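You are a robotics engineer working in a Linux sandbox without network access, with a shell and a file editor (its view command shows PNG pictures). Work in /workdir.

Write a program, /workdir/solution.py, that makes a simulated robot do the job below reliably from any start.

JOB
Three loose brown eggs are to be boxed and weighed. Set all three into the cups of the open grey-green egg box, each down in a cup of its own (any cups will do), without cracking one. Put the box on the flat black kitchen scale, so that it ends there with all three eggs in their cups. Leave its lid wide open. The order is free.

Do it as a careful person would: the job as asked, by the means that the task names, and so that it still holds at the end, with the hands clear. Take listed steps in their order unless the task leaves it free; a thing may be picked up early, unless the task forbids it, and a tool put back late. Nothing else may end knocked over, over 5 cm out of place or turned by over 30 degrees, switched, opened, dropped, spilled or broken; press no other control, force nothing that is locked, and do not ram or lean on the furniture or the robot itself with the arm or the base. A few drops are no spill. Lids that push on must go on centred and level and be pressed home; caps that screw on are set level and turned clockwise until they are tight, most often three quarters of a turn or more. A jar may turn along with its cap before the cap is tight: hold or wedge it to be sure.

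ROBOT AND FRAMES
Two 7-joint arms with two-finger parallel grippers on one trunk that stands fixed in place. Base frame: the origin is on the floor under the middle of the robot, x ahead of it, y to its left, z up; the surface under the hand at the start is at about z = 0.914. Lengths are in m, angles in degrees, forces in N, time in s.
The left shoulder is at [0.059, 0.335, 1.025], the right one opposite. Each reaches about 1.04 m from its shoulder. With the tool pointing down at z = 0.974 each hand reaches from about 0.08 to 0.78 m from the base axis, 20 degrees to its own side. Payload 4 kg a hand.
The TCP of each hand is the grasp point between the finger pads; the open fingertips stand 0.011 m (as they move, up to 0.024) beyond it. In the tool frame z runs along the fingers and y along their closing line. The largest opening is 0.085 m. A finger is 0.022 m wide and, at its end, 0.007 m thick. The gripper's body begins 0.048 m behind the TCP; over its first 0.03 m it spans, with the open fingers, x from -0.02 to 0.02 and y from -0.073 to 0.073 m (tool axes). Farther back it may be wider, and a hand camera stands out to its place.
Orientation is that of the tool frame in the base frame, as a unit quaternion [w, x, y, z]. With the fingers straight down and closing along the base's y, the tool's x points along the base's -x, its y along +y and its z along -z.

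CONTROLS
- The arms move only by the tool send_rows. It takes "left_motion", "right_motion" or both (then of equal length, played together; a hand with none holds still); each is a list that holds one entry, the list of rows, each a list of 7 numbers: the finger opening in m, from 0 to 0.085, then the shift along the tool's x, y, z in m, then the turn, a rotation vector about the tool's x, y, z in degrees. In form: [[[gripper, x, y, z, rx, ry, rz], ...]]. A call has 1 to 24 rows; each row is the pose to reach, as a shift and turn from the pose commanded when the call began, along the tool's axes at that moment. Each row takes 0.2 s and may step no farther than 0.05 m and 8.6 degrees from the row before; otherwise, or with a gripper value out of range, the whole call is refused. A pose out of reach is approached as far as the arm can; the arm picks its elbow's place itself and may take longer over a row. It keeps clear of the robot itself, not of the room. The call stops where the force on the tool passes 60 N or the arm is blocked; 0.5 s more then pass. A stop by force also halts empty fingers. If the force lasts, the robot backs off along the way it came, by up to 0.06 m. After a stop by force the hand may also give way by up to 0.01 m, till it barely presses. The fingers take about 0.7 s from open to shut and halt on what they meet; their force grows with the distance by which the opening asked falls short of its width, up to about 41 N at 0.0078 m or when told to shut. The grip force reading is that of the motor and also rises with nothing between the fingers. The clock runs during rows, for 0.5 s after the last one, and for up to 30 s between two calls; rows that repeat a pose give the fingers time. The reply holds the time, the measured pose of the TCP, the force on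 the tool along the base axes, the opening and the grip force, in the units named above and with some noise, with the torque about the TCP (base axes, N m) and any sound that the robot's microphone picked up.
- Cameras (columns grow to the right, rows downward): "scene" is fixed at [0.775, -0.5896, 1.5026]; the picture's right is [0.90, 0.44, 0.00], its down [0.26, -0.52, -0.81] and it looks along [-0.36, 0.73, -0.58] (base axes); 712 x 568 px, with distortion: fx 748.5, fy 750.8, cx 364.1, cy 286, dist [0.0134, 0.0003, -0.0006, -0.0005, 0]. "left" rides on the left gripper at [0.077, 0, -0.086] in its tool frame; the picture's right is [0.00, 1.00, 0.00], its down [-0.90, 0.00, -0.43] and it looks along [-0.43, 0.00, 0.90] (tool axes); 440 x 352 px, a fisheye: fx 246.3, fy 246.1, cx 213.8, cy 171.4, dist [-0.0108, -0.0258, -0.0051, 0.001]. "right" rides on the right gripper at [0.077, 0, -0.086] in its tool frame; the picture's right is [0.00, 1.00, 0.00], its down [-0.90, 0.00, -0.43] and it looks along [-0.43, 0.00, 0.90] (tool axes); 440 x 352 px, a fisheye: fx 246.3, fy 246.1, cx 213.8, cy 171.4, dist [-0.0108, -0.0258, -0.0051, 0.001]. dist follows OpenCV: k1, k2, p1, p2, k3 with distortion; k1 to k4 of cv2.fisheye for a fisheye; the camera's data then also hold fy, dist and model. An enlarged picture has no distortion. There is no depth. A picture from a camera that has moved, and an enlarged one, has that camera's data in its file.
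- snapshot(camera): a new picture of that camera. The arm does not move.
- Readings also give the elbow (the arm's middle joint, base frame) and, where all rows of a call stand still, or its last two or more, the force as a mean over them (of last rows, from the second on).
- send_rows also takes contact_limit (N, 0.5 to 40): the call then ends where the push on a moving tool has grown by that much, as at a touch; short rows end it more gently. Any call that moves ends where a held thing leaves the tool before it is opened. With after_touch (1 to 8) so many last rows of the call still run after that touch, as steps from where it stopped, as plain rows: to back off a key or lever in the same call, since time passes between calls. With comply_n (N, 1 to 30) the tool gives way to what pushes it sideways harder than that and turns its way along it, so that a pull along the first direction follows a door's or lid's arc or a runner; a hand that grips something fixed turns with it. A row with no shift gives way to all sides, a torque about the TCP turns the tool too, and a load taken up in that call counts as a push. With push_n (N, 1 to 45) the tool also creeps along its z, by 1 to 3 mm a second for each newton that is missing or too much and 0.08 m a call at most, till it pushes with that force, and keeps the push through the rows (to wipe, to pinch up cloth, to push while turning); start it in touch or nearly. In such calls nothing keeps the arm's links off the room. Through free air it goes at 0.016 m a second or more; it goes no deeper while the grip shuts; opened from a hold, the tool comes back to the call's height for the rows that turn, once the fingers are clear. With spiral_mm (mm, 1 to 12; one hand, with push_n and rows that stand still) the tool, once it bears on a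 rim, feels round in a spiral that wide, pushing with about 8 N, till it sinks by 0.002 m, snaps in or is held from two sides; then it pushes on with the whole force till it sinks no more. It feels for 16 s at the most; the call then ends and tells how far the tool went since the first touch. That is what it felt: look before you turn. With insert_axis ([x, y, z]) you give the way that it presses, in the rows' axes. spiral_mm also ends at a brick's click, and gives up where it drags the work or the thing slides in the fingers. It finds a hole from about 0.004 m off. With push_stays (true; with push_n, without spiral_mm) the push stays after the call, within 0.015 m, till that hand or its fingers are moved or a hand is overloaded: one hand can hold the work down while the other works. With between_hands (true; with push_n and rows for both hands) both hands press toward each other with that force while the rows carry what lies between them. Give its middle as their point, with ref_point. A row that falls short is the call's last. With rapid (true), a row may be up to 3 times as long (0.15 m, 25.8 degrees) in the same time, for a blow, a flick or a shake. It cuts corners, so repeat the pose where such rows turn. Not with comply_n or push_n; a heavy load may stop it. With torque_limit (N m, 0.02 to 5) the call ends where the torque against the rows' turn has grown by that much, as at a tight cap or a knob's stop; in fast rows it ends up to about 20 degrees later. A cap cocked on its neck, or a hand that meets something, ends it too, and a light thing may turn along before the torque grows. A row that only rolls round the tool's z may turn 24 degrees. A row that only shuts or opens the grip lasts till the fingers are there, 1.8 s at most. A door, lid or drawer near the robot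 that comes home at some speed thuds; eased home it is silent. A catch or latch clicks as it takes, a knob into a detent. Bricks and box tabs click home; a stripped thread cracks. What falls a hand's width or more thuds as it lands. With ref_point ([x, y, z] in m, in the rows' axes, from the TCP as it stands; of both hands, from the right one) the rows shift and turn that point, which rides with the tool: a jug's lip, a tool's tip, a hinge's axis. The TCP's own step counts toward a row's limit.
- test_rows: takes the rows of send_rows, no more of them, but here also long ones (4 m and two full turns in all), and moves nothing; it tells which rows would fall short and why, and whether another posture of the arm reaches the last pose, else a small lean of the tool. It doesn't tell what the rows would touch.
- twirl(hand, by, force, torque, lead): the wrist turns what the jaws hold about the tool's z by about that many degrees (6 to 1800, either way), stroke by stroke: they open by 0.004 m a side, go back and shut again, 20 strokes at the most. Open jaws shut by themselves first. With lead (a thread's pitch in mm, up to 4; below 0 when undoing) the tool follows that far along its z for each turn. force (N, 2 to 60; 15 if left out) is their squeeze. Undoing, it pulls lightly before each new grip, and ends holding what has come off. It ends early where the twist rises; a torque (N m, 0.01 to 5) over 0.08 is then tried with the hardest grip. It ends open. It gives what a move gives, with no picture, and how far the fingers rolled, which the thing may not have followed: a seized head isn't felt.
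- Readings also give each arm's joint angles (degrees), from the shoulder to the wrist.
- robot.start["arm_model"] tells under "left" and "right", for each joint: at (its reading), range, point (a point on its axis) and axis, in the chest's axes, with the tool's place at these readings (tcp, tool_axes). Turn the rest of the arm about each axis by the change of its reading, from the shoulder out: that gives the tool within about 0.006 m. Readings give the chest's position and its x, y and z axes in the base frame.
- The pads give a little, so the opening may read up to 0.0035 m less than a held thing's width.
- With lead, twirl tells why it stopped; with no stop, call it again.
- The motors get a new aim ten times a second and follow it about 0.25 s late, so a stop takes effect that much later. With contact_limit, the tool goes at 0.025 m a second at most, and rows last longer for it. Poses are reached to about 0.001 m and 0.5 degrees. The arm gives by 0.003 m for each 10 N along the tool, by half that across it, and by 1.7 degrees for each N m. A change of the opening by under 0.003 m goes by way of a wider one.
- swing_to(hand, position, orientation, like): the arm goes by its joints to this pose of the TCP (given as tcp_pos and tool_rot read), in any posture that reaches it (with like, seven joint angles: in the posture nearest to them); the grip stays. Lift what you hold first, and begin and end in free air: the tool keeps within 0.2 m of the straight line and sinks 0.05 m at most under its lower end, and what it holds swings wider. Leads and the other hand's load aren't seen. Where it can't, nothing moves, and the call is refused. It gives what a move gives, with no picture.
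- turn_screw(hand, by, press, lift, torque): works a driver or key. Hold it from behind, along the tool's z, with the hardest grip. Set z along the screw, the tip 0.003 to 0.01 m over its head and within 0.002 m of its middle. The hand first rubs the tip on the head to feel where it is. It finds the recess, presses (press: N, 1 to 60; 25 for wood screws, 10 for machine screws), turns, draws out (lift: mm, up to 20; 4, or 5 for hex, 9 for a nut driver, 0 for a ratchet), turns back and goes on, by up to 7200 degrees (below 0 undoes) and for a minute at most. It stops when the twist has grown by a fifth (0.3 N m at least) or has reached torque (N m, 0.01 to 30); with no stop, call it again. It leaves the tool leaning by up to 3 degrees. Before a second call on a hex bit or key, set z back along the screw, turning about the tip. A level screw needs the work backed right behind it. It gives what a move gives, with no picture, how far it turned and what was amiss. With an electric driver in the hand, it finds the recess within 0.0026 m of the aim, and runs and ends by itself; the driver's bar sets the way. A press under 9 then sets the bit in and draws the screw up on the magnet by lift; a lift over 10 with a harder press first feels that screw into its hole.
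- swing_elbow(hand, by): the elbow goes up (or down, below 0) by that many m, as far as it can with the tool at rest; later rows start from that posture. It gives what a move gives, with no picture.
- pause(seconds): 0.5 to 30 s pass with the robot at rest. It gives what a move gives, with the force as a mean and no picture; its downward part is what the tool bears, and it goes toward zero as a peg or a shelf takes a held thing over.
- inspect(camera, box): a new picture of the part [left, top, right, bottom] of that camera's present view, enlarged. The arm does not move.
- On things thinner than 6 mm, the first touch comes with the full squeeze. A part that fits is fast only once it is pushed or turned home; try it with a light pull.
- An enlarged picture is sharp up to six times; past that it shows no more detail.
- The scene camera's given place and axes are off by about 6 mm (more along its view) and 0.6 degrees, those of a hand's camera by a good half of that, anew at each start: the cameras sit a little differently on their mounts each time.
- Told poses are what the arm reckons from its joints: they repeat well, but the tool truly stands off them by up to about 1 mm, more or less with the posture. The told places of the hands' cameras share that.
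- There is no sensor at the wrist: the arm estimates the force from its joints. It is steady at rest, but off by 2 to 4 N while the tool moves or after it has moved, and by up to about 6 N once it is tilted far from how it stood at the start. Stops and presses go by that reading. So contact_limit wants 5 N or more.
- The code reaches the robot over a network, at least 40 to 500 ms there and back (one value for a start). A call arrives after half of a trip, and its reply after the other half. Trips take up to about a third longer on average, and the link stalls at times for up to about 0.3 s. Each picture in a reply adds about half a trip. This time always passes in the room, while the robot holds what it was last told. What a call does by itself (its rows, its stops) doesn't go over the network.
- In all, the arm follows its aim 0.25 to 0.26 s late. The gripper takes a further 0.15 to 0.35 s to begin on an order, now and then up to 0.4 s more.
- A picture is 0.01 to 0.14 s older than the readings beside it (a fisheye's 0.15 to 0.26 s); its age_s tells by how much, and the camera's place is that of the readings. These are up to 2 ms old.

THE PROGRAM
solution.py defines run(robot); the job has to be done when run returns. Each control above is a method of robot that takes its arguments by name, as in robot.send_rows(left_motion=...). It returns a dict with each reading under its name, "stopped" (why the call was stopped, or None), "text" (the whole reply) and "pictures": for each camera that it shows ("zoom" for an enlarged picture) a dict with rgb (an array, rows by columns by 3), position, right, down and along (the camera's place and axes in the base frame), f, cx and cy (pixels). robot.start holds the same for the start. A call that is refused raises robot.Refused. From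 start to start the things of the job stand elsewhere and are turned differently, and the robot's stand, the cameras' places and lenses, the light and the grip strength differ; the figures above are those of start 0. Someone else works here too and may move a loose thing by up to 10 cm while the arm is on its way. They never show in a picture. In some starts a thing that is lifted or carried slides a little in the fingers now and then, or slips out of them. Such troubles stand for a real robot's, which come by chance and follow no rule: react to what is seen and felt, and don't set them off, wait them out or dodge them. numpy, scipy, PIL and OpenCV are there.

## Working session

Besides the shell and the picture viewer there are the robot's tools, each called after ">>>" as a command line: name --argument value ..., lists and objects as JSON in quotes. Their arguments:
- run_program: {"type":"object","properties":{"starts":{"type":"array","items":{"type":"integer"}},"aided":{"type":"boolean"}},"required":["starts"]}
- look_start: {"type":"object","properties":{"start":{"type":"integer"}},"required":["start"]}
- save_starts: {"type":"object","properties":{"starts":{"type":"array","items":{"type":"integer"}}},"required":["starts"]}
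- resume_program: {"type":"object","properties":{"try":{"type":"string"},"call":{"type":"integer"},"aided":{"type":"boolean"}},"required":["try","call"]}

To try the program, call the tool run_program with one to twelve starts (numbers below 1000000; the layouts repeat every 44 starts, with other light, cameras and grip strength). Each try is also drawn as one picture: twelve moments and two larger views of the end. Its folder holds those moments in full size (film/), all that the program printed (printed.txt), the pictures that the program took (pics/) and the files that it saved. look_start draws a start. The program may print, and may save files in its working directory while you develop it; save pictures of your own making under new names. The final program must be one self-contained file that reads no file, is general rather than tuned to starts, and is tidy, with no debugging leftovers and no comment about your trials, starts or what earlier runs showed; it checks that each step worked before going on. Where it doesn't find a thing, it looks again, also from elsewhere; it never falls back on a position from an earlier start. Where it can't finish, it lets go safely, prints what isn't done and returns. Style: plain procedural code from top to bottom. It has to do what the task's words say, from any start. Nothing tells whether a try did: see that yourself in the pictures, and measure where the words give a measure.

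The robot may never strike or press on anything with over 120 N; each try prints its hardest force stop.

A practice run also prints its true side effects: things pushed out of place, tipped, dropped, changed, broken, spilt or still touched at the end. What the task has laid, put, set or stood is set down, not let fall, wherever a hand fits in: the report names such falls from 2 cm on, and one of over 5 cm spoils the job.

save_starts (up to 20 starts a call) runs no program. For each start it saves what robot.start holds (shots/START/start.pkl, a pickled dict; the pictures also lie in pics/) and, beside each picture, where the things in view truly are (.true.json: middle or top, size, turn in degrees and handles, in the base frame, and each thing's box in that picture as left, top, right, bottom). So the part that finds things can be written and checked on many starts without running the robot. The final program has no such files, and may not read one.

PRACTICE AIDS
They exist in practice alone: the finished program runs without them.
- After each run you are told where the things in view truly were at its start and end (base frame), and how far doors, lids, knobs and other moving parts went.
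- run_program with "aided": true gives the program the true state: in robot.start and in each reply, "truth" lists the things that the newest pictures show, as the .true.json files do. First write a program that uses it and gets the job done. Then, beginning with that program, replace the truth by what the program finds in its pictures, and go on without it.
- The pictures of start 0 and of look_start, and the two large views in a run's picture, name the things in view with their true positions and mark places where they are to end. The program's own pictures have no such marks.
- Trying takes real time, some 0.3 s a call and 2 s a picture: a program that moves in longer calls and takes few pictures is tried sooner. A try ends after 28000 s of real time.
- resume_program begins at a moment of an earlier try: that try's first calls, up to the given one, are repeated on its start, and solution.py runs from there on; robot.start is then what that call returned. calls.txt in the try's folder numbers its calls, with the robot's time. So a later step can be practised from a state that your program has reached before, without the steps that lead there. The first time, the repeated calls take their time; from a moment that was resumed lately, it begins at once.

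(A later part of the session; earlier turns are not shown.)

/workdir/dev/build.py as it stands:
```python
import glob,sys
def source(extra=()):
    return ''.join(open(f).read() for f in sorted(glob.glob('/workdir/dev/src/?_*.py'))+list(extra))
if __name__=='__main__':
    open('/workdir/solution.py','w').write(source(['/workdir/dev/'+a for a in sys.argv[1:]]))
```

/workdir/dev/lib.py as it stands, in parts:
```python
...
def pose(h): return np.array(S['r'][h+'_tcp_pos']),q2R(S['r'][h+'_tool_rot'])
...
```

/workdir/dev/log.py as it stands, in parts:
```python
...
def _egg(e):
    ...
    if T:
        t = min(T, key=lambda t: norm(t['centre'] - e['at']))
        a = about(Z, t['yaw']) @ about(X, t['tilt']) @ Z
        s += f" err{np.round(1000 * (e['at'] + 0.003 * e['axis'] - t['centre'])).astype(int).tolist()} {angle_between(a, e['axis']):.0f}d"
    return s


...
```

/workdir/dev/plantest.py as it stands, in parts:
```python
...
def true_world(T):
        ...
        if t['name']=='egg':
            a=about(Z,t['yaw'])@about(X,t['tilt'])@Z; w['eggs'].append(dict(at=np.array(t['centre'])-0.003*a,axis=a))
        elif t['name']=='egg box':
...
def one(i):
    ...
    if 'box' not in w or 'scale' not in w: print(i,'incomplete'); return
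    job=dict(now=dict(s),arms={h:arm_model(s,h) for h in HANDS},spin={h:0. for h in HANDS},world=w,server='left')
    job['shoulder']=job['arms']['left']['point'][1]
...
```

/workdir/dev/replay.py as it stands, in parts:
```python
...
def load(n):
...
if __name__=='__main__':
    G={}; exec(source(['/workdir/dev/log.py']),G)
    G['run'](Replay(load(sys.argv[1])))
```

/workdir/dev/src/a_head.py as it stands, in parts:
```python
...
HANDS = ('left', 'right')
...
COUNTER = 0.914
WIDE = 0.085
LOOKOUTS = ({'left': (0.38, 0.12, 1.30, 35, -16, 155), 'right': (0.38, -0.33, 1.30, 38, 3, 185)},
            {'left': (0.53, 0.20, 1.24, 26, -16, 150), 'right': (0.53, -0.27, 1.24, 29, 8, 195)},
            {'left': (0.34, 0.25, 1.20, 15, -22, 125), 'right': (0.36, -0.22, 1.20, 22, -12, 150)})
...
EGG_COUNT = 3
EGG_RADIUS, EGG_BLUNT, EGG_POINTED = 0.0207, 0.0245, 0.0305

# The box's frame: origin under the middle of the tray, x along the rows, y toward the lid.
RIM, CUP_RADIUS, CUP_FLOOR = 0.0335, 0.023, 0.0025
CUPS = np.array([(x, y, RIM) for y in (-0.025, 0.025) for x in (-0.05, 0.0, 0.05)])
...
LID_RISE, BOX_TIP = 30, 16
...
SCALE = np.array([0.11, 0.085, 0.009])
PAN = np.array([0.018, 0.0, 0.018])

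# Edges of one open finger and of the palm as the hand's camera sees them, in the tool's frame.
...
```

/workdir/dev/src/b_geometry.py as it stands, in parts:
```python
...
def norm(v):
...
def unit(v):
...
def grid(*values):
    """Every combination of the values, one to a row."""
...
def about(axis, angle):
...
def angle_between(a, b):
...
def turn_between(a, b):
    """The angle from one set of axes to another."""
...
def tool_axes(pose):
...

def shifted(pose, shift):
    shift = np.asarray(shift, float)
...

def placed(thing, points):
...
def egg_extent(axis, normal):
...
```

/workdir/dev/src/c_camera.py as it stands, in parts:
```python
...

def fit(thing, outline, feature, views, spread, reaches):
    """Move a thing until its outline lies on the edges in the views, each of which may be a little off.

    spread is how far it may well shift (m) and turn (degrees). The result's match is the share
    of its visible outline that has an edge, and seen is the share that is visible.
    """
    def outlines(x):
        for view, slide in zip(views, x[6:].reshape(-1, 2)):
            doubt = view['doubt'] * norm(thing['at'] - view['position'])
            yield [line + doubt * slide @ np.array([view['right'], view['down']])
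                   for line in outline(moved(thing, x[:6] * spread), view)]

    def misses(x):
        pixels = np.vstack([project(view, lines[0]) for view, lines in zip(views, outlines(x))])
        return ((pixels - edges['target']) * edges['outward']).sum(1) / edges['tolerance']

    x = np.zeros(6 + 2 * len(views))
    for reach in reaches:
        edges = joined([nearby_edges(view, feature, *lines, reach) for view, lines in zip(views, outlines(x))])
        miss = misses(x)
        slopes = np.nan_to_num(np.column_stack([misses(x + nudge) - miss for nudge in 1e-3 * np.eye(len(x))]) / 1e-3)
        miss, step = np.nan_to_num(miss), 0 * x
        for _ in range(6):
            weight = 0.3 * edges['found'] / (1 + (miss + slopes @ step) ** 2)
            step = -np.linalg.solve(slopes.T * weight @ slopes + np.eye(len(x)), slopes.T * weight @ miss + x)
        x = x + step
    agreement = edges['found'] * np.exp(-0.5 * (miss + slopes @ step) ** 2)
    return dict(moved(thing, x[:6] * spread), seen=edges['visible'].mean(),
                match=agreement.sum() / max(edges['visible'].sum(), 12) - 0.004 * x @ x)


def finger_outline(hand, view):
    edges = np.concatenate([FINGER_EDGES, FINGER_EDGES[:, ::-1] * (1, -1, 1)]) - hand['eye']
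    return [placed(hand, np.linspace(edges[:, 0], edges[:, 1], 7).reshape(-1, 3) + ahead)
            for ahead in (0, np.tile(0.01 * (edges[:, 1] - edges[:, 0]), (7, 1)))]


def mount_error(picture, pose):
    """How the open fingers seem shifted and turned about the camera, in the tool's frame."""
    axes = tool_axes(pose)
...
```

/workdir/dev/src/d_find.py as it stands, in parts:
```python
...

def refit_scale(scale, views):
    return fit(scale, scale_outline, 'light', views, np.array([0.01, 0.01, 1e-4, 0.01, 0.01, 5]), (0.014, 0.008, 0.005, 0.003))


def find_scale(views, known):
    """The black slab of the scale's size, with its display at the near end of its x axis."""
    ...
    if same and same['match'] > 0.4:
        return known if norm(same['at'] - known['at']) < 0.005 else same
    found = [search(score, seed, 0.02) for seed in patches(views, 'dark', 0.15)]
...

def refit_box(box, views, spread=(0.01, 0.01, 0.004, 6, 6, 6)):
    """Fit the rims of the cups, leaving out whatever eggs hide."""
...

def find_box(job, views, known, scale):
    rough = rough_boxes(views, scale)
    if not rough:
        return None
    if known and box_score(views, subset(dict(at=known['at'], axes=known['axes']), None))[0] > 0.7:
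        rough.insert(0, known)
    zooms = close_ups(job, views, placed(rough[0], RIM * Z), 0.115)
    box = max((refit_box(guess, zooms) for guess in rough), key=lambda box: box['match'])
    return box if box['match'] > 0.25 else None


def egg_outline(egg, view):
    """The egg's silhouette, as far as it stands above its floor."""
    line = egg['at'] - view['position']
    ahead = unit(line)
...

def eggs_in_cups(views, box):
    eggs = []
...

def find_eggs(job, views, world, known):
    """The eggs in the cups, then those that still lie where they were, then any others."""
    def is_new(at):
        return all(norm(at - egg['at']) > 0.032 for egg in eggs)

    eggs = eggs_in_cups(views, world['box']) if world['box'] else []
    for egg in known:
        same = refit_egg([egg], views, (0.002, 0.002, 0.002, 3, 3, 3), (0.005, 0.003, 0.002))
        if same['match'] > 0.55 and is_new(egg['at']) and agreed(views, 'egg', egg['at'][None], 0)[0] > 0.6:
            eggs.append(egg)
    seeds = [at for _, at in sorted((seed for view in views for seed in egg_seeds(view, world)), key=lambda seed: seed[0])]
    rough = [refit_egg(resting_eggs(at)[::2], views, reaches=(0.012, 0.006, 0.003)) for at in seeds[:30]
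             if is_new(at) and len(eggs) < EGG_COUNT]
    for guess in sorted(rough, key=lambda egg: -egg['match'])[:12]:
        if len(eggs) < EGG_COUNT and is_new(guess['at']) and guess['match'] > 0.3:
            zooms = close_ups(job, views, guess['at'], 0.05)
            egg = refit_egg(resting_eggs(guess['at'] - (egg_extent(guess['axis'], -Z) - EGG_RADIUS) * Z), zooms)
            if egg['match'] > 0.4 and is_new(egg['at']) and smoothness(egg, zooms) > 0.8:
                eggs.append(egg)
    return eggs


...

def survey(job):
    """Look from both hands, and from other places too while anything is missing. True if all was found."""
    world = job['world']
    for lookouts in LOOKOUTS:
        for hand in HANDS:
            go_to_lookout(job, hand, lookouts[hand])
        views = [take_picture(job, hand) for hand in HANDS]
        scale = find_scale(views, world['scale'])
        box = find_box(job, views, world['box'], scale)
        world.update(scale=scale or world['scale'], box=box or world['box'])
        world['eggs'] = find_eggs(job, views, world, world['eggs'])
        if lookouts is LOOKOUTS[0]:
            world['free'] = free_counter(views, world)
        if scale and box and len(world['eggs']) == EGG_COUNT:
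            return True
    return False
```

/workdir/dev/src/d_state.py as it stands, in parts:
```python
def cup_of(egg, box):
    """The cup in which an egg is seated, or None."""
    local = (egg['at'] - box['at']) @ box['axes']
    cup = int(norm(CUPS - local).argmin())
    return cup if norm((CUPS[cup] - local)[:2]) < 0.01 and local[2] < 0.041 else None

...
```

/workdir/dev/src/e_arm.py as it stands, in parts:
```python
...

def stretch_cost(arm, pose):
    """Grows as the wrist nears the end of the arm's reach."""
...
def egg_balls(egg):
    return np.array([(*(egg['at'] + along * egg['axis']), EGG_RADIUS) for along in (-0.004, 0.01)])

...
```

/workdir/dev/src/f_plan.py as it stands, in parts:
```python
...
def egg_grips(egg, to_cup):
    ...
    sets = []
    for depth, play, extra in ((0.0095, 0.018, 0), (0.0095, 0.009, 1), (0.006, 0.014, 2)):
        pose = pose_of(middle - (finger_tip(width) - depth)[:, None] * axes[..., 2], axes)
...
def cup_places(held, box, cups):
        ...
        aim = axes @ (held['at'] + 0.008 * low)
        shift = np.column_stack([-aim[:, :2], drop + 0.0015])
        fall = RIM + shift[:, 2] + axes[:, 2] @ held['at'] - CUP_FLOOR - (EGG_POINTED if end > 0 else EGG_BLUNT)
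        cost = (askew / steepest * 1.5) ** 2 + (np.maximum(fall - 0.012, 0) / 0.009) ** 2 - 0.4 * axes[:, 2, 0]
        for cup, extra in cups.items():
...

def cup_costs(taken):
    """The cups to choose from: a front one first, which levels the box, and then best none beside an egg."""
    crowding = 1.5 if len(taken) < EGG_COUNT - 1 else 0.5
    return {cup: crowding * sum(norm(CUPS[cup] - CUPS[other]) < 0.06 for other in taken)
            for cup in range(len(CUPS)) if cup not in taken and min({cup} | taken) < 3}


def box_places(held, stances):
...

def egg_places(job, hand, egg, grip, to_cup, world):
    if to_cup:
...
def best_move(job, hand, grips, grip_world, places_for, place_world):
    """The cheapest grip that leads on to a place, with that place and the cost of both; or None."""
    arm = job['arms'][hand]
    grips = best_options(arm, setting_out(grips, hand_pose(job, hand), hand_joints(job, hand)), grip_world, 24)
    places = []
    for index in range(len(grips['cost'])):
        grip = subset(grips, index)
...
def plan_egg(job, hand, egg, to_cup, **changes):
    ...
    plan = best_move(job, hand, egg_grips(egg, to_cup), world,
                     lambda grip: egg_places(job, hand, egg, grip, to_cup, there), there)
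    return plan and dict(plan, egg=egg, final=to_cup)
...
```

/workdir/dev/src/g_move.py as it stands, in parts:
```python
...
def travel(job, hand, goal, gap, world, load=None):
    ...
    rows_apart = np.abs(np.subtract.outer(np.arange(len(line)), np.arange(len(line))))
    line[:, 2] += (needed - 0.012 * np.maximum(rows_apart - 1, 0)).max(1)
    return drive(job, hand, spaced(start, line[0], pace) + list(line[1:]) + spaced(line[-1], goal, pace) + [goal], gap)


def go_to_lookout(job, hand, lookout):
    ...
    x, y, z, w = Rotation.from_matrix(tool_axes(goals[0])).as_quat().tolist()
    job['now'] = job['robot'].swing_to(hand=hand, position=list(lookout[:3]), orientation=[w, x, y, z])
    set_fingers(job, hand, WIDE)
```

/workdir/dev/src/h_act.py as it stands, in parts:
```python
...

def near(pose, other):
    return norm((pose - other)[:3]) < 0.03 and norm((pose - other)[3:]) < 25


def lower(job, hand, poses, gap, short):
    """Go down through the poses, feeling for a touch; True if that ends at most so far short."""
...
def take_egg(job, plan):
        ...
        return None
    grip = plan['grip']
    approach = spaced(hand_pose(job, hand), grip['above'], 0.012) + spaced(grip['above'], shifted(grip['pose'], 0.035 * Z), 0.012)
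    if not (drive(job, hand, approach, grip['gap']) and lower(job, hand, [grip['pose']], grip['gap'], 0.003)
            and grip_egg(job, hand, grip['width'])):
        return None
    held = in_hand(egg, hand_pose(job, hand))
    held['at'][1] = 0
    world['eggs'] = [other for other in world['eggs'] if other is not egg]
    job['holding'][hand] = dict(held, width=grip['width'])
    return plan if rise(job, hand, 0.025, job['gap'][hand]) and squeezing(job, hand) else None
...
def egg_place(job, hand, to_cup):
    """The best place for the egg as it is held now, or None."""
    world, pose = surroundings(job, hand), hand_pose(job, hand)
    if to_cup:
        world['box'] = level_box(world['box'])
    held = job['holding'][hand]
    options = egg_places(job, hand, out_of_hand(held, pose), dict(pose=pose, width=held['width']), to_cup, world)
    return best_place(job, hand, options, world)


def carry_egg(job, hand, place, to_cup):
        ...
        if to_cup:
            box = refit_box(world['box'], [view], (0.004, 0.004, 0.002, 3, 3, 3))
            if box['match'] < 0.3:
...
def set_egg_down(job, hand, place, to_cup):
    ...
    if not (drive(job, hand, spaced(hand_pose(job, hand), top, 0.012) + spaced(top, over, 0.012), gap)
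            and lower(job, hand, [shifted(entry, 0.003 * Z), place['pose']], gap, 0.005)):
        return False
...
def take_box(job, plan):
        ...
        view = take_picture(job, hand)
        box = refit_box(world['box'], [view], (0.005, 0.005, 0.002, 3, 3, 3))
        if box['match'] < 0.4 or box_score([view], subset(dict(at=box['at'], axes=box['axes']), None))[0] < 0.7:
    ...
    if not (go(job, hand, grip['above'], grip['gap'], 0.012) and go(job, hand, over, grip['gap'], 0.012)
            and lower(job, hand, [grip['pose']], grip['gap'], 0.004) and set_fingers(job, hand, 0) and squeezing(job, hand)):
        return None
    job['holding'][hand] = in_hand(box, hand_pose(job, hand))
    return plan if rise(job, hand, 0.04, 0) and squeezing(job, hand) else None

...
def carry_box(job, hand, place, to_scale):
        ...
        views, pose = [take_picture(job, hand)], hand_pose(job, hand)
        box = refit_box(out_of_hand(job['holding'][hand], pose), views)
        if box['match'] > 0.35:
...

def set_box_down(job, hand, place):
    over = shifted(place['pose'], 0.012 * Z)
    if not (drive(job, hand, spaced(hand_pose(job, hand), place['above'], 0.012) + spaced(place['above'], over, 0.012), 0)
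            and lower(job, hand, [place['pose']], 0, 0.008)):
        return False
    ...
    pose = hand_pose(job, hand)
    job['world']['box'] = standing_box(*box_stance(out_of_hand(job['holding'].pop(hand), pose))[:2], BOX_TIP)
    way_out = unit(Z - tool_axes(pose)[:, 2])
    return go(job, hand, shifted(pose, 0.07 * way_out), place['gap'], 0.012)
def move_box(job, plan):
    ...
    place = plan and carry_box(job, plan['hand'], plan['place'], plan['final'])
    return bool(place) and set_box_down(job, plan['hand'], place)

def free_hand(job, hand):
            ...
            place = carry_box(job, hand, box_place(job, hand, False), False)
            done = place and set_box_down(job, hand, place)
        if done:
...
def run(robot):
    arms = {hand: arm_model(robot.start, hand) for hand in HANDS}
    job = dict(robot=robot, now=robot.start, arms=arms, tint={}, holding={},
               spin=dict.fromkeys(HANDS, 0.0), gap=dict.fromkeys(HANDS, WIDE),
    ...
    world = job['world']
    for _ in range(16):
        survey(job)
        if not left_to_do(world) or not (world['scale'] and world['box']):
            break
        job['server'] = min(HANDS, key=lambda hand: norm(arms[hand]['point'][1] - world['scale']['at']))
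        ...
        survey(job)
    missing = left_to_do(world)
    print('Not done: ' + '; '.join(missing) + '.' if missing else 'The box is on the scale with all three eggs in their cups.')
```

View /workdir/dev/a.png

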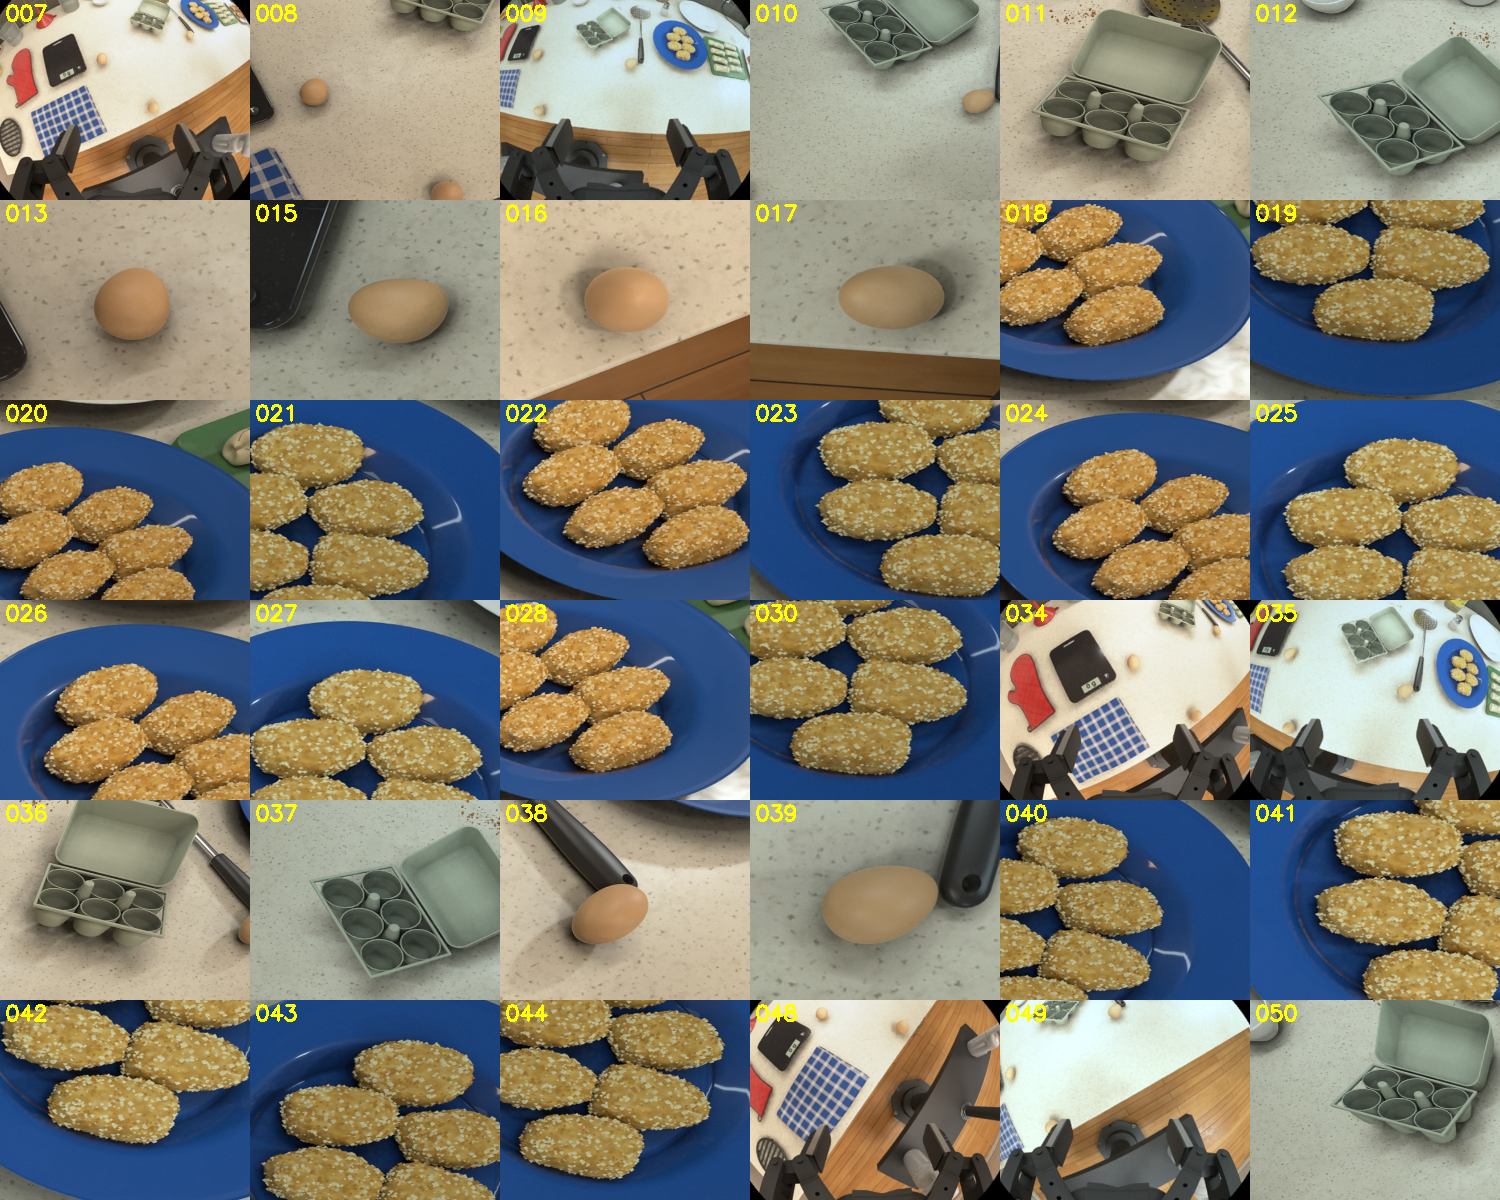

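```bash
cd /workdir/dev; cat > eggshape.py <<'E'
import json,glob,cv2
from build import source
exec(source())
from scipy.optimize import least_squares
np.set_printoptions(suppress=True,precision=4,linewidth=200)
def view(f):
    j=json.load(open(f[:-3]+'json')); v={k:(np.array(x) if isinstance(x,list) else x) for k,x in j.items()}
    v['rgb']=cv2.imread(f)[...,::-1].copy(); v['doubt']=0.005
    return with_features(v,counter_tint(v['rgb']),np.zeros(v['rgb'].shape[:2],bool))
d='/workdir/runs/012_start0/pics/'; e='/workdir/runs/013_start27/pics/'
cases=[([d+'012_zoom.png',d+'013_zoom.png'],(0.518,-0.094)),([d+'014_zoom.png',d+'015_zoom.png'],(0.534,0.113)),([d+'013_zoom.png',d+'014_zoom.png'],(0.518,-0.094)),([d+'015_zoom.png',d+'017_zoom.png'],(0.534,0.113)),([d+'018_zoom.png',d+'019_zoom.png'],(0.386,-0.197)),([e+'013_zoom.png',e+'015_zoom.png'],(0.667,0.077)),([e+'038_zoom.png',e+'039_zoom.png'],(0.63,-0.351))][2:]
V=[([view(f) for f in fs],np.array([*p,0.935])) for fs,p in cases]
for R,B,P in ((.0207,.0245,.0305),(.0207,.0255,.0295),(.0207,.0235,.0315),(.0207,.0225,.0325),(.021,.0245,.0305),(.0203,.0245,.0305),(.0207,.024,.030),(.0207,.025,.031)):
    EGG_RADIUS,EGG_BLUNT,EGG_POINTED=R,B,P; out=[]
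    for vs,p in V:
        g=refit_egg(resting_eggs(p),vs); g=refit_egg([g],vs,reaches=(0.002,0.0012,0.0012))
        res=[]
        for v in vs:
            h=fit(g,egg_outline,'cool',[v],np.array([.01,.01,1e-4,.01,.01,.01]),(0.002,0.0012))
            pts,ah=egg_outline(h,v); ed=nearby_edges(v,'cool',pts,ah,0.002)
            m=((project(v,pts)-ed['target'])*ed['outward']).sum(1)[ed['found']]/v['f']*norm(p-v['position'])*1000; res+=list(m)
        out.append(f"m{g['match']:.2f} az{g['axis'][2]:.2f} z{g['at'][2]:.4f} r{np.median(np.abs(res)):.2f}/{np.median(res):+.2f}")
    print(R,B,P,' | '.join(out))
E
OMP_NUM_THREADS=1 python eggshape.py
```

```text
0.0207 0.0245 0.0305 m0.71 az-0.05 z0.9361 r0.37/+0.00 | m0.80 az-0.16 z0.9350 r0.25/+0.06 | m0.76 az-0.13 z0.9355 r0.25/+0.00 | m0.69 az-0.27 z0.9357 r0.50/+0.00 | m0.78 az-0.19 z0.9364 r0.38/-0.12
0.0207 0.0255 0.0295 m0.62 az-0.06 z0.9361 r0.38/+0.00 | m0.69 az-0.16 z0.9351 r0.38/+0.12 | m0.68 az-0.13 z0.9355 r0.37/+0.00 | m0.65 az-0.27 z0.9354 r0.38/+0.00 | m0.69 az-0.20 z0.9363 r0.50/-0.12
0.0207 0.0235 0.0315 m0.80 az-0.05 z0.9360 r0.25/+0.00 | m0.87 az-0.15 z0.9348 r0.25/+0.12 | m0.86 az-0.13 z0.9353 r0.25/+0.00 | m0.74 az-0.27 z0.9355 r0.50/+0.00 | m0.81 az-0.19 z0.9365 r0.37/+0.00
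0.0207 0.0225 0.0325 m0.90 az-0.05 z0.9358 r0.13/+0.00 | m0.93 az-0.15 z0.9345 r0.13/+0.06 | m0.92 az-0.13 z0.9349 r0.12/+0.00 | m0.85 az-0.27 z0.9357 r0.38/+0.00 | m0.88 az-0.19 z0.9363 r0.37/+0.00
0.021 0.0245 0.0305 m0.70 az-0.07 z0.9351 r0.25/+0.06 | m0.76 az-0.17 z0.9334 r0.37/+0.25 | m0.74 az-0.15 z0.9342 r0.31/+0.12 | m0.69 az-0.29 z0.9347 r0.62/+0.00 | m0.62 az-0.21 z0.9347 r0.38/+0.00
0.0203 0.0245 0.0305 m0.68 az-0.04 z0.9371 r0.38/-0.12 | m0.73 az-0.14 z0.9366 r0.31/+0.00 | m0.74 az-0.14 z0.9371 r0.25/-0.06 | m0.65 az-0.24 z0.9364 r0.38/-0.13 | m0.77 az-0.17 z0.9381 r0.44/-0.13
0.0207 0.024 0.03 m0.72 az-0.00 z0.9373 r0.38/+0.00 | m0.77 az-0.13 z0.9372 r0.25/-0.13 | m0.78 az-0.14 z0.9378 r0.25/+0.00 | m0.73 az-0.22 z0.9364 r0.50/+0.00 | m0.77 az-0.17 z0.9369 r0.50/-0.13
0.0207 0.025 0.031 m0.66 az-0.12 z0.9353 r0.37/+0.12 | m0.70 az-0.21 z0.9338 r0.25/+0.12 | m0.71 az-0.08 z0.9339 r0.25/+0.13 | m0.63 az-0.31 z0.9353 r0.38/+0.00 | m0.75 az-0.23 z0.9361 r0.38/+0.00
```

```bash
cd /workdir/dev; sed -i 's/^for R,B,P in .*/for R,B,P in ((.0207,.0215,.0335),(.0207,.022,.033),(.0207,.021,.034),(.0209,.0218,.0332),(.0205,.0218,.0332),(.0207,.0222,.0335),(.0207,.0215,.033)):/' eggshape.py; OMP_NUM_THREADS=1 python eggshape.py
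```

```text
0.0207 0.0215 0.0335 m0.93 az-0.05 z0.9355 r0.12/+0.00 | m0.91 az-0.15 z0.9344 r0.25/+0.00 | m0.94 az-0.13 z0.9343 r0.13/+0.00 | m0.89 az-0.26 z0.9353 r0.38/+0.00 | m0.84 az-0.20 z0.9362 r0.37/-0.12
0.0207 0.022 0.033 m0.92 az-0.05 z0.9357 r0.12/+0.00 | m0.93 az-0.15 z0.9345 r0.25/+0.06 | m0.94 az-0.13 z0.9347 r0.13/+0.00 | m0.88 az-0.27 z0.9356 r0.50/+0.00 | m0.89 az-0.19 z0.9363 r0.37/+0.00
0.0207 0.021 0.034 m0.94 az-0.05 z0.9353 r0.12/+0.00 | m0.89 az-0.15 z0.9343 r0.25/+0.06 | m0.93 az-0.12 z0.9339 r0.13/+0.06 | m0.92 az-0.26 z0.9349 r0.38/+0.00 | m0.82 az-0.20 z0.9363 r0.25/-0.12
0.0209 0.0218 0.0332 m0.92 az-0.05 z0.9344 r0.12/+0.00 | m0.88 az-0.14 z0.9332 r0.25/+0.12 | m0.92 az-0.13 z0.9331 r0.25/+0.00 | m0.86 az-0.27 z0.9341 r0.50/+0.12 | m0.76 az-0.20 z0.9351 r0.25/+0.00
0.0205 0.0218 0.0332 m0.90 az-0.05 z0.9368 r0.13/+0.00 | m0.94 az-0.16 z0.9357 r0.12/+0.00 | m0.92 az-0.13 z0.9359 r0.12/+0.00 | m0.88 az-0.25 z0.9365 r0.37/+0.00 | m0.91 az-0.18 z0.9375 r0.25/+0.00
0.0207 0.0222 0.0335 m0.88 az-0.09 z0.9348 r0.13/+0.00 | m0.89 az-0.18 z0.9327 r0.37/+0.12 | m0.88 az-0.13 z0.9323 r0.37/+0.25 | m0.83 az-0.30 z0.9351 r0.25/+0.00 | m0.80 az-0.22 z0.9358 r0.25/+0.00
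0.0207 0.0215 0.033 m0.94 az-0.03 z0.9368 r0.13/+0.00 | m0.90 az-0.14 z0.9362 r0.13/+0.00 | m0.94 az-0.13 z0.9362 r0.12/+0.00 | m0.92 az-0.24 z0.9357 r0.50/+0.06 | m0.84 az-0.17 z0.9366 r0.31/-0.13
```

```bash
cd /workdir/dev; cat > ed.py <<'E'
def rep(f,*pairs):
    p='/workdir/dev/src/'+f if not f.startswith('/') else f; s=open(p).read()
    for a,b in zip(pairs[::2],pairs[1::2]):
        assert s.count(a)==1,(f,s.count(a),a[:60])
        s=s.replace(a,b)
    open(p,'w').write(s)
def redef(f,name,new):
    """replace a whole top-level function"""
    import re
    p='/workdir/dev/src/'+f; s=open(p).read()
    m=re.search(r'^def '+name+r'\(.*?(?=^def |^# ------|\Z)',s,re.S|re.M); assert m,name
    tail=m.group(0)[len(m.group(0).rstrip('\n')):]
    s=s[:m.start()]+(new.strip('\n')+tail if new else '')+s[m.end():]
    open(p,'w').write(s)
E
cp -r src src_v1; python - <<'E'
from ed import *
rep('a_head.py','0.0207, 0.0245, 0.0305','0.0207, 0.022, 0.033','RIM, CUP_RADIUS, CUP_FLOOR = 0.0335, 0.023, 0.0025','RIM, CUP_RADIUS, CUP_FLOOR = 0.0335, 0.023, 0.0035',
 'from scipy.optimize import least_squares\n','',
 "PAN = np.array([0.018, 0.0, 0.018])\n","PAN = np.array([0.018, 0.0, 0.018])\n")
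redef('b_geometry.py','apply','')
rep('e_arm.py','for along in (-0.004, 0.01)','for along in (-0.0015, 0.0115)')
redef('c_camera.py','fit','''
def fit(thing, outline, feature, views, spread, reaches):
    """Move a thing until its outline lies on the edges in the views, each of which may be a little off.

    spread is how far it may well shift (m) and turn (degrees). The result's match is the share of its
    visible outline that has an edge, seen is the share that is visible, and its views are put right.
    """
    def aligned(x):
        for view, slide in zip(views, x[6:].reshape(-1, 3)):
            distance = norm(thing['at'] - view['position'])
            slide = view['doubt'] * slide * (distance, distance, 0.6)
            yield dict(view, position=view['position'] + slide @ np.array([view['right'], view['down'], view['along']]))

    def misses(x):
        there = moved(thing, x[:6] * spread)
        pixels = np.vstack([project(view, outline(there, view)[0]) for view in aligned(x)])
        return ((pixels - edges['target']) * edges['outward']).sum(1) / edges['tolerance']

    x = np.zeros(6 + 3 * len(views))
    for reach in reaches:
        edges = joined([nearby_edges(view, feature, *outline(moved(thing, x[:6] * spread), view), reach)
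                        for view in aligned(x)])
        miss = misses(x)
        slopes = np.nan_to_num(np.column_stack([misses(x + nudge) - miss for nudge in 1e-3 * np.eye(len(x))]) / 1e-3)
        miss, step = np.nan_to_num(miss), 0 * x
        for _ in range(6):
            weight = 0.3 * edges['found'] / (1 + (miss + slopes @ step) ** 2)
            step = -np.linalg.solve(slopes.T * weight @ slopes + np.eye(len(x)), slopes.T * weight @ miss + x)
        x = x + step
    agreement = edges['found'] * np.exp(-0.5 * (miss + slopes @ step) ** 2)
    return dict(moved(thing, x[:6] * spread), seen=edges['visible'].mean(), views=list(aligned(x)),
                match=agreement.sum() / max(edges['visible'].sum(), 12) - 0.004 * x @ x)


def without(views, *features):
    """The views with their brightness blanked out wherever one of the features shows."""
    return [dict(view, light=np.where(maximum_filter(sum(view[feature] > 0.6 for feature in features), 5), np.nan, view['light']))
            for view in views]
''')
redef('d_find.py','refit_scale','''
def refit_scale(scale, views):
    return fit(scale, scale_outline, 'light', without(views, 'egg', 'green'), np.array([0.01, 0.01, 0, 0, 0, 5]),
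               (0.014, 0.008, 0.005, 0.003))
''')
rep('d_find.py',"return known if norm(same['at'] - known['at']) < 0.005 else same","return known if norm(same['at'] - known['at']) < 0.012 else same")
redef('d_find.py','refit_box','''
def refit_box(box, views, spread):
    """Fit the rims of the cups, leaving out whatever eggs hide."""
    return fit(box, cup_outline, 'light', without(views, 'egg'), np.array(spread), (0.009, 0.006, 0.004, 0.003, 0.002, 0.0015))
''')
redef('d_find.py','find_box','''
def find_box(job, views, known, scale):
    """The box as it stands on the counter or the scale or, if that fits far better, askew."""
    rough = rough_boxes(views, scale)
    if known and box_score(views, subset(dict(at=known['at'], axes=known['axes']), None))[0] > 0.7:
        rough.insert(0, known)
    if not rough:
        return None
    zooms = close_ups(job, views, placed(rough[0], RIM * Z), 0.115)
    box = max((refit_box(guess, zooms, (0.01, 0.01, 0, 0, 0, 6)) for guess in rough), key=lambda box: box['match'])
    askew = refit_box(box, zooms, (0.01, 0.01, 0.006, 6, 6, 6))
    box = askew if askew['match'] > 1.3 * box['match'] else box
    return box if box['match'] > 0.25 else None
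''')
redef('d_find.py','eggs_in_cups','''
def eggs_in_cups(box):
    eggs = []
    for cup in CUPS:
        crown = placed(box, cup + grid((-0.006, 0.006), (-0.006, 0.006), (0.013,)))
        if agreed(box['views'], 'egg', crown, 0).mean() > 0.7:
            guesses = [dict(at=placed(box, cup + (CUP_FLOOR + low - RIM) * Z), axis=end * box['axes'][:, 2],
                            floor=placed(box, cup)[2] + 0.002) for end, low in ((-1, EGG_POINTED), (1, EGG_BLUNT))]
            views = [dict(view, doubt=0.001) for view in box['views']]
            eggs.append(refit_egg(guesses, views, (0.004, 0.004, 0.004, 12, 12, 12), (0.006, 0.004, 0.002)))
    return [dict(at=egg['at'], axis=egg['axis'], match=egg['match']) for egg in eggs
            if egg['match'] > 0.45 and cup_of(egg, box) is not None]
''')
redef('d_find.py','find_eggs','''
def find_eggs(job, views, world, known):
    """Add to the world's eggs: first those that still lie where they were, then any others."""
    def is_new(at, others=()):
        return len(eggs) < EGG_COUNT and all(norm(at - egg['at']) > 0.032 for egg in [*eggs, *others])

    eggs, tried = world['eggs'], []
    for egg in known:
        same = refit_egg([egg], views, (0.002, 0.002, 0.002, 3, 3, 3), (0.005, 0.003, 0.002))
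        if same['match'] > 0.55 and is_new(egg['at']) and agreed(views, 'egg', egg['at'][None], 0)[0] > 0.6:
            eggs.append(egg)
    seeds = [at for _, at in sorted((seed for view in views for seed in egg_seeds(view, world)), key=lambda seed: seed[0])]
    rough = [refit_egg(resting_eggs(at)[::2], views, reaches=(0.012, 0.006, 0.003)) for at in seeds[:40] if is_new(at)]
    for guess in sorted(rough, key=lambda egg: -egg['match']):
        if is_new(guess['at'], tried) and guess['match'] > 0.25 and len(tried) < 12:
            tried.append(guess)
            zooms = close_ups(job, views, guess['at'], 0.05)
            egg = refit_egg(resting_eggs(guess['at'] - (egg_extent(guess['axis'], -Z) - EGG_RADIUS) * Z), zooms)
            if egg['match'] > 0.4 and is_new(egg['at']) and smoothness(egg, zooms) > 0.8:
                eggs.append(egg)
''')
redef('d_find.py','survey','''
def survey(job):
    """Look from both hands, and from other places too while anything is missing."""
    known, world, seen = job['world'], dict(scale=None, box=None, eggs=[]), []
    for lookouts in LOOKOUTS:
        go_to_lookouts(job, lookouts)
        views = [take_picture(job, hand) for hand in HANDS]
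        seen += views
        world['scale'] = world['scale'] or find_scale(views, known['scale'])
        if not world['box']:
            world['box'] = find_box(job, views, known['box'], world['scale'] or known['scale'])
            if world['box']:
                world['eggs'] = eggs_in_cups(world['box']) + [egg for egg in world['eggs'] if cup_of(egg, world['box']) is None]
        find_eggs(job, views, world, known['eggs'])
        if world['scale'] and world['box'] and len(world['eggs']) >= EGG_COUNT:
            break
    go_to_lookouts(job, LOOKOUTS[0])
    job['world'] = dict(world, free=free_counter(seen, world))
''')
rep('d_state.py',"local = (egg['at'] - box['at']) @ box['axes']","local = (egg['at'] + (EGG_POINTED - EGG_BLUNT) / 2 * egg['axis'] - box['at']) @ box['axes']","local[2] < 0.041","local[2] < 0.039")
redef('e_arm.py','stretch_cost','''
def outreach(arm, pose):
    """How much farther the wrist could be from the shoulder, and the way in which it lies."""
    shoulder, elbow, wrist = arm['point'][[1, 3, 5]]
    way = pose[..., :3] - norm(arm['tcp'] - wrist) * tool_axes(pose)[..., 2] - shoulder
    return norm(elbow - shoulder) + norm(wrist - elbow) - norm(way), unit(way)


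def stretch_cost(arm, pose):
    """Grows as the wrist nears the end of the arm's reach."""
    spare = outreach(arm, pose)[0]
    return np.where(spare > 0.008, (np.maximum(0.045 - spare, 0) / 0.03) ** 2, np.inf)
''')
rep('f_plan.py',"((0.0095, 0.018, 0), (0.0095, 0.009, 1), (0.006, 0.014, 2))","((0.0095, 0.018, 0), (0.0095, 0.009, 1), (0.0065, 0.018, 0.4), (0.0065, 0.009, 1.4))",
 "drop + 0.0015","drop + 0.0005",
 "cost = (askew / steepest * 1.5) ** 2 + (np.maximum(fall - 0.012, 0) / 0.009) ** 2","cost = (askew / steepest * 1.5) ** 2 + (np.maximum(fall - 0.012, 0) / 0.007) ** 2",
 """    arm = job['arms'][hand]
    grips = best_options(arm, setting_out(grips, hand_pose(job, hand), hand_joints(job, hand)), grip_world, 24)
""","""    arm = job['arms'][hand]
    again = sum(3 * near(grips['pose'], pose) for pose in job['failed'])
    grips = best_options(arm, setting_out(grips, hand_pose(job, hand), hand_joints(job, hand), again), grip_world, 24)
""")
redef('f_plan.py','cup_costs','''
def cup_costs(taken):
    """The cups to choose from: a front one first, which levels the box; best the corners, which leave it a grip."""
    weight = 1.0 if len(taken) < EGG_COUNT - 1 else 0.4
    return {cup: weight * ((CUPS[cup, 0] == 0) + sum(norm(CUPS[cup] - CUPS[other]) < 0.06 for other in taken))
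            for cup in range(len(CUPS)) if cup not in taken and min({cup} | taken) < 3}
''')
rep('b_geometry.py',"def shifted(pose, shift):",'''def near(pose, other):
    return (norm((pose - other)[..., :3]) < 0.03) & (turn_between(tool_axes(pose), tool_axes(other)) < 25)


def shifted(pose, shift):''')
redef('h_act.py','near','')
rep('g_move.py',"""    line[:, 2] += (needed - 0.012 * np.maximum(rows_apart - 1, 0)).max(1)
""","""    line[:, 2] += (needed - 0.012 * np.maximum(rows_apart - 1, 0)).max(1)
    spare, way = outreach(job['arms'][hand], line)
    line[:, :2] -= (np.maximum(0.008 - spare, 0) / norm(way[:, :2]) ** 2)[:, None] * way[:, :2]
""",
"""    job['now'] = job['robot'].swing_to(hand=hand, position=list(lookout[:3]), orientation=[w, x, y, z])
    set_fingers(job, hand, WIDE)
""","""    try:
        job['now'] = job['robot'].swing_to(hand=hand, position=list(lookout[:3]), orientation=[w, x, y, z])
    except job['robot'].Refused:
        pass  # the pictures are then taken from where the hand is
    set_fingers(job, hand, WIDE)


def go_to_lookouts(job, lookouts):
    """The lower hand goes first, out from under the other."""
    for hand in sorted(HANDS, key=lambda hand: hand_pose(job, hand)[2]):
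        go_to_lookout(job, hand, lookouts[hand])
""")
rep('h_act.py',
"""    grip = plan['grip']
    approach =""","""    grip = plan['grip']
    approach =""",
"""            and grip_egg(job, hand, grip['width'])):
        return None
""","""            and grip_egg(job, hand, grip['width'])):
        job['failed'].append(grip['pose'])
        return None
""",
"dict(held, width=grip['width'])","dict(held, width=grip['width'], pose=grip['pose'])",
"""    world, pose = surroundings(job, hand), hand_pose(job, hand)
    if to_cup:
        world['box'] = level_box(world['box'])
    held = job['holding'][hand]
    options = egg_places(job, hand, out_of_hand(held, pose), dict(pose=pose, width=held['width']), to_cup, world)
    return best_place(job, hand, options, world)
""","""    world, held = surroundings(job, hand), job['holding'][hand]
    if to_cup:
        world['box'] = level_box(world['box'])
    return best_place(job, hand, egg_places(job, out_of_hand(held, held['pose']), held, to_cup, world), world)
""",
"refit_box(world['box'], [view], (0.004, 0.004, 0.002, 3, 3, 3))","refit_box(world['box'], [view], (0.003, 0.003, 0, 0, 0, 2))",
"refit_box(world['box'], [view], (0.005, 0.005, 0.002, 3, 3, 3))","refit_box(world['box'], [view], (0.005, 0.005, 0, 0, 0, 3))",
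"refit_box(out_of_hand(job['holding'][hand], pose), views)","refit_box(out_of_hand(job['holding'][hand], pose), views, (0.006, 0.006, 0.006, 6, 6, 6))",
"place['pose']], gap, 0.005)):","place['pose']], gap, 0.006 if to_cup else 0.012)):",
"""set_fingers(job, hand, 0) and squeezing(job, hand)):
        return None
""","""set_fingers(job, hand, 0) and squeezing(job, hand)):
        job['failed'].append(grip['pose'])
        return None
""",
"def set_box_down(job, hand, place):\n    over = shifted(place['pose'], 0.012 * Z)","def set_box_down(job, hand, place, to_scale):\n    over = shifted(place['pose'], 0.022 * Z)",
"lower(job, hand, [place['pose']], 0, 0.008)","lower(job, hand, [shifted(place['pose'], -0.002 * Z)], 0, 0.022)",
"""    job['world']['box'] = standing_box(*box_stance(out_of_hand(job['holding'].pop(hand), pose))[:2], BOX_TIP)
""","""    foot, yaw, _ = box_stance(out_of_hand(job['holding'].pop(hand), pose))
    foot[2] = COUNTER + PAN[2] * to_scale
    job['world']['box'] = standing_box(foot, yaw, BOX_TIP)
""",
"set_box_down(job, plan['hand'], place)","set_box_down(job, plan['hand'], place, plan['final'])",
"done = place and set_box_down(job, hand, place)","done = place and set_box_down(job, hand, place, False)",
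"tint={}, holding={},","tint={}, holding={}, failed=[],",
"""    world = job['world']
    for _ in range(16):
        survey(job)
""","""    for _ in range(16):
        survey(job)
        world = job['world']
""","missing = left_to_do(world)\n    print","missing = left_to_do(job['world'])\n    print")
rep('f_plan.py',"def egg_places(job, hand, egg,","def egg_places(job, egg,","egg_places(job, hand, egg, grip, to_cup, there)","egg_places(job, egg, grip, to_cup, there)")
rep('/workdir/dev/log.py',"0.003 * e['axis']","0.0055 * e['axis']","a = about(Z, t['yaw']) @ about(X, t['tilt']) @ Z","a = about(Z, t['yaw']) @ about(X, t['tilt']) @ Z; a = min((a, a * (-1, -1, 1), -a, a * (1, 1, -1)), key=lambda a: angle_between(a, e['axis']))")
rep('/workdir/dev/plantest.py',"-0.003*a","-0.0055*a","server='left')","server='left',failed=[])")
E
python build.py log.py; OMP_NUM_THREADS=1 python plantest.py 0 3 15 22 27 40 7
```

```text
0 n3 Bl1.3(18/8,0s)l8y-15 El2.4(36/42,0s) El5.7(36/46,0s) El2.4(36/46,0s)
3 n3 Bl1.9(18/13,0s)l8y75 El2.5(10/10,1s) Err1.1(10/10,1s) El2.4(36/37,0s) El8.4(28/38,1s)
15 n3 Bl4.5(24/18,0s)l8y120 El2.4(28/42,0s) El1.8(20/20,1s) Erl6.3(10/10,1s) El2.7(28/47,0s)
22 n3 Bl5.7(16/22,0s)l32y-0 El6.3(10/42,0s) El4.8(44/39,0s) El2.2(28/28,0s)
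27 n3 Brr6.1(16/22,0s)l32y-30 Bl2.3(0/16,0s)l16y0 El1.8(36/42,0s) El5.6(44/42,0s) El2.4(20/20,0s)
40 n3 Brr6.4(16/32,0s)l32y-45 Bl2.1(0/16,0s)l16y-30 El1.7(20/20,1s) Err0.6(0/0,1s) El2.7(36/37,0s) El9.8(20/43,1s)
7 n3 Bl1.3(18/8,0s)l8y-45 El3.9(20/37,0s) El1.4(10/10,0s) Err0.8(0/0,1s) El2.7(44/41,0s) HOME!  File "<stdin>", line 167
    ""","""    try:
        ^^^^^^^^^^^
SyntaxError: invalid syntax. Perhaps you forgot a comma?
```

```bash
ls -t /tmp/bash_jobs.$UID/ | head -3; d=$(ls -td /tmp/bash_jobs.$UID/* | sed -n 2p); ls -la $d; grep -rl "go_to_lookouts" /tmp/bash_jobs.$UID/ 2>/dev/null | head
```

```text
ec365906dd91
total 100
drwxr-xr-x  7 agent agent  4096 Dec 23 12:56 .
drwxr-xr-x 22 root  root   4096 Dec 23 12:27 ..
drwxr-xr-x  4 agent agent  4096 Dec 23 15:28 dev
drwxr-xr-x  2 agent agent  4096 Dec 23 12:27 pics
drwxr-xr-x 17 agent agent  4096 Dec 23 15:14 runs
drwxr-xr-x 46 agent agent  4096 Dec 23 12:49 shots
-rw-r--r--  1 agent agent 71323 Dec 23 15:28 solution.py
drwxr-xr-x  3 agent agent  4096 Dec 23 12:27 start0
```

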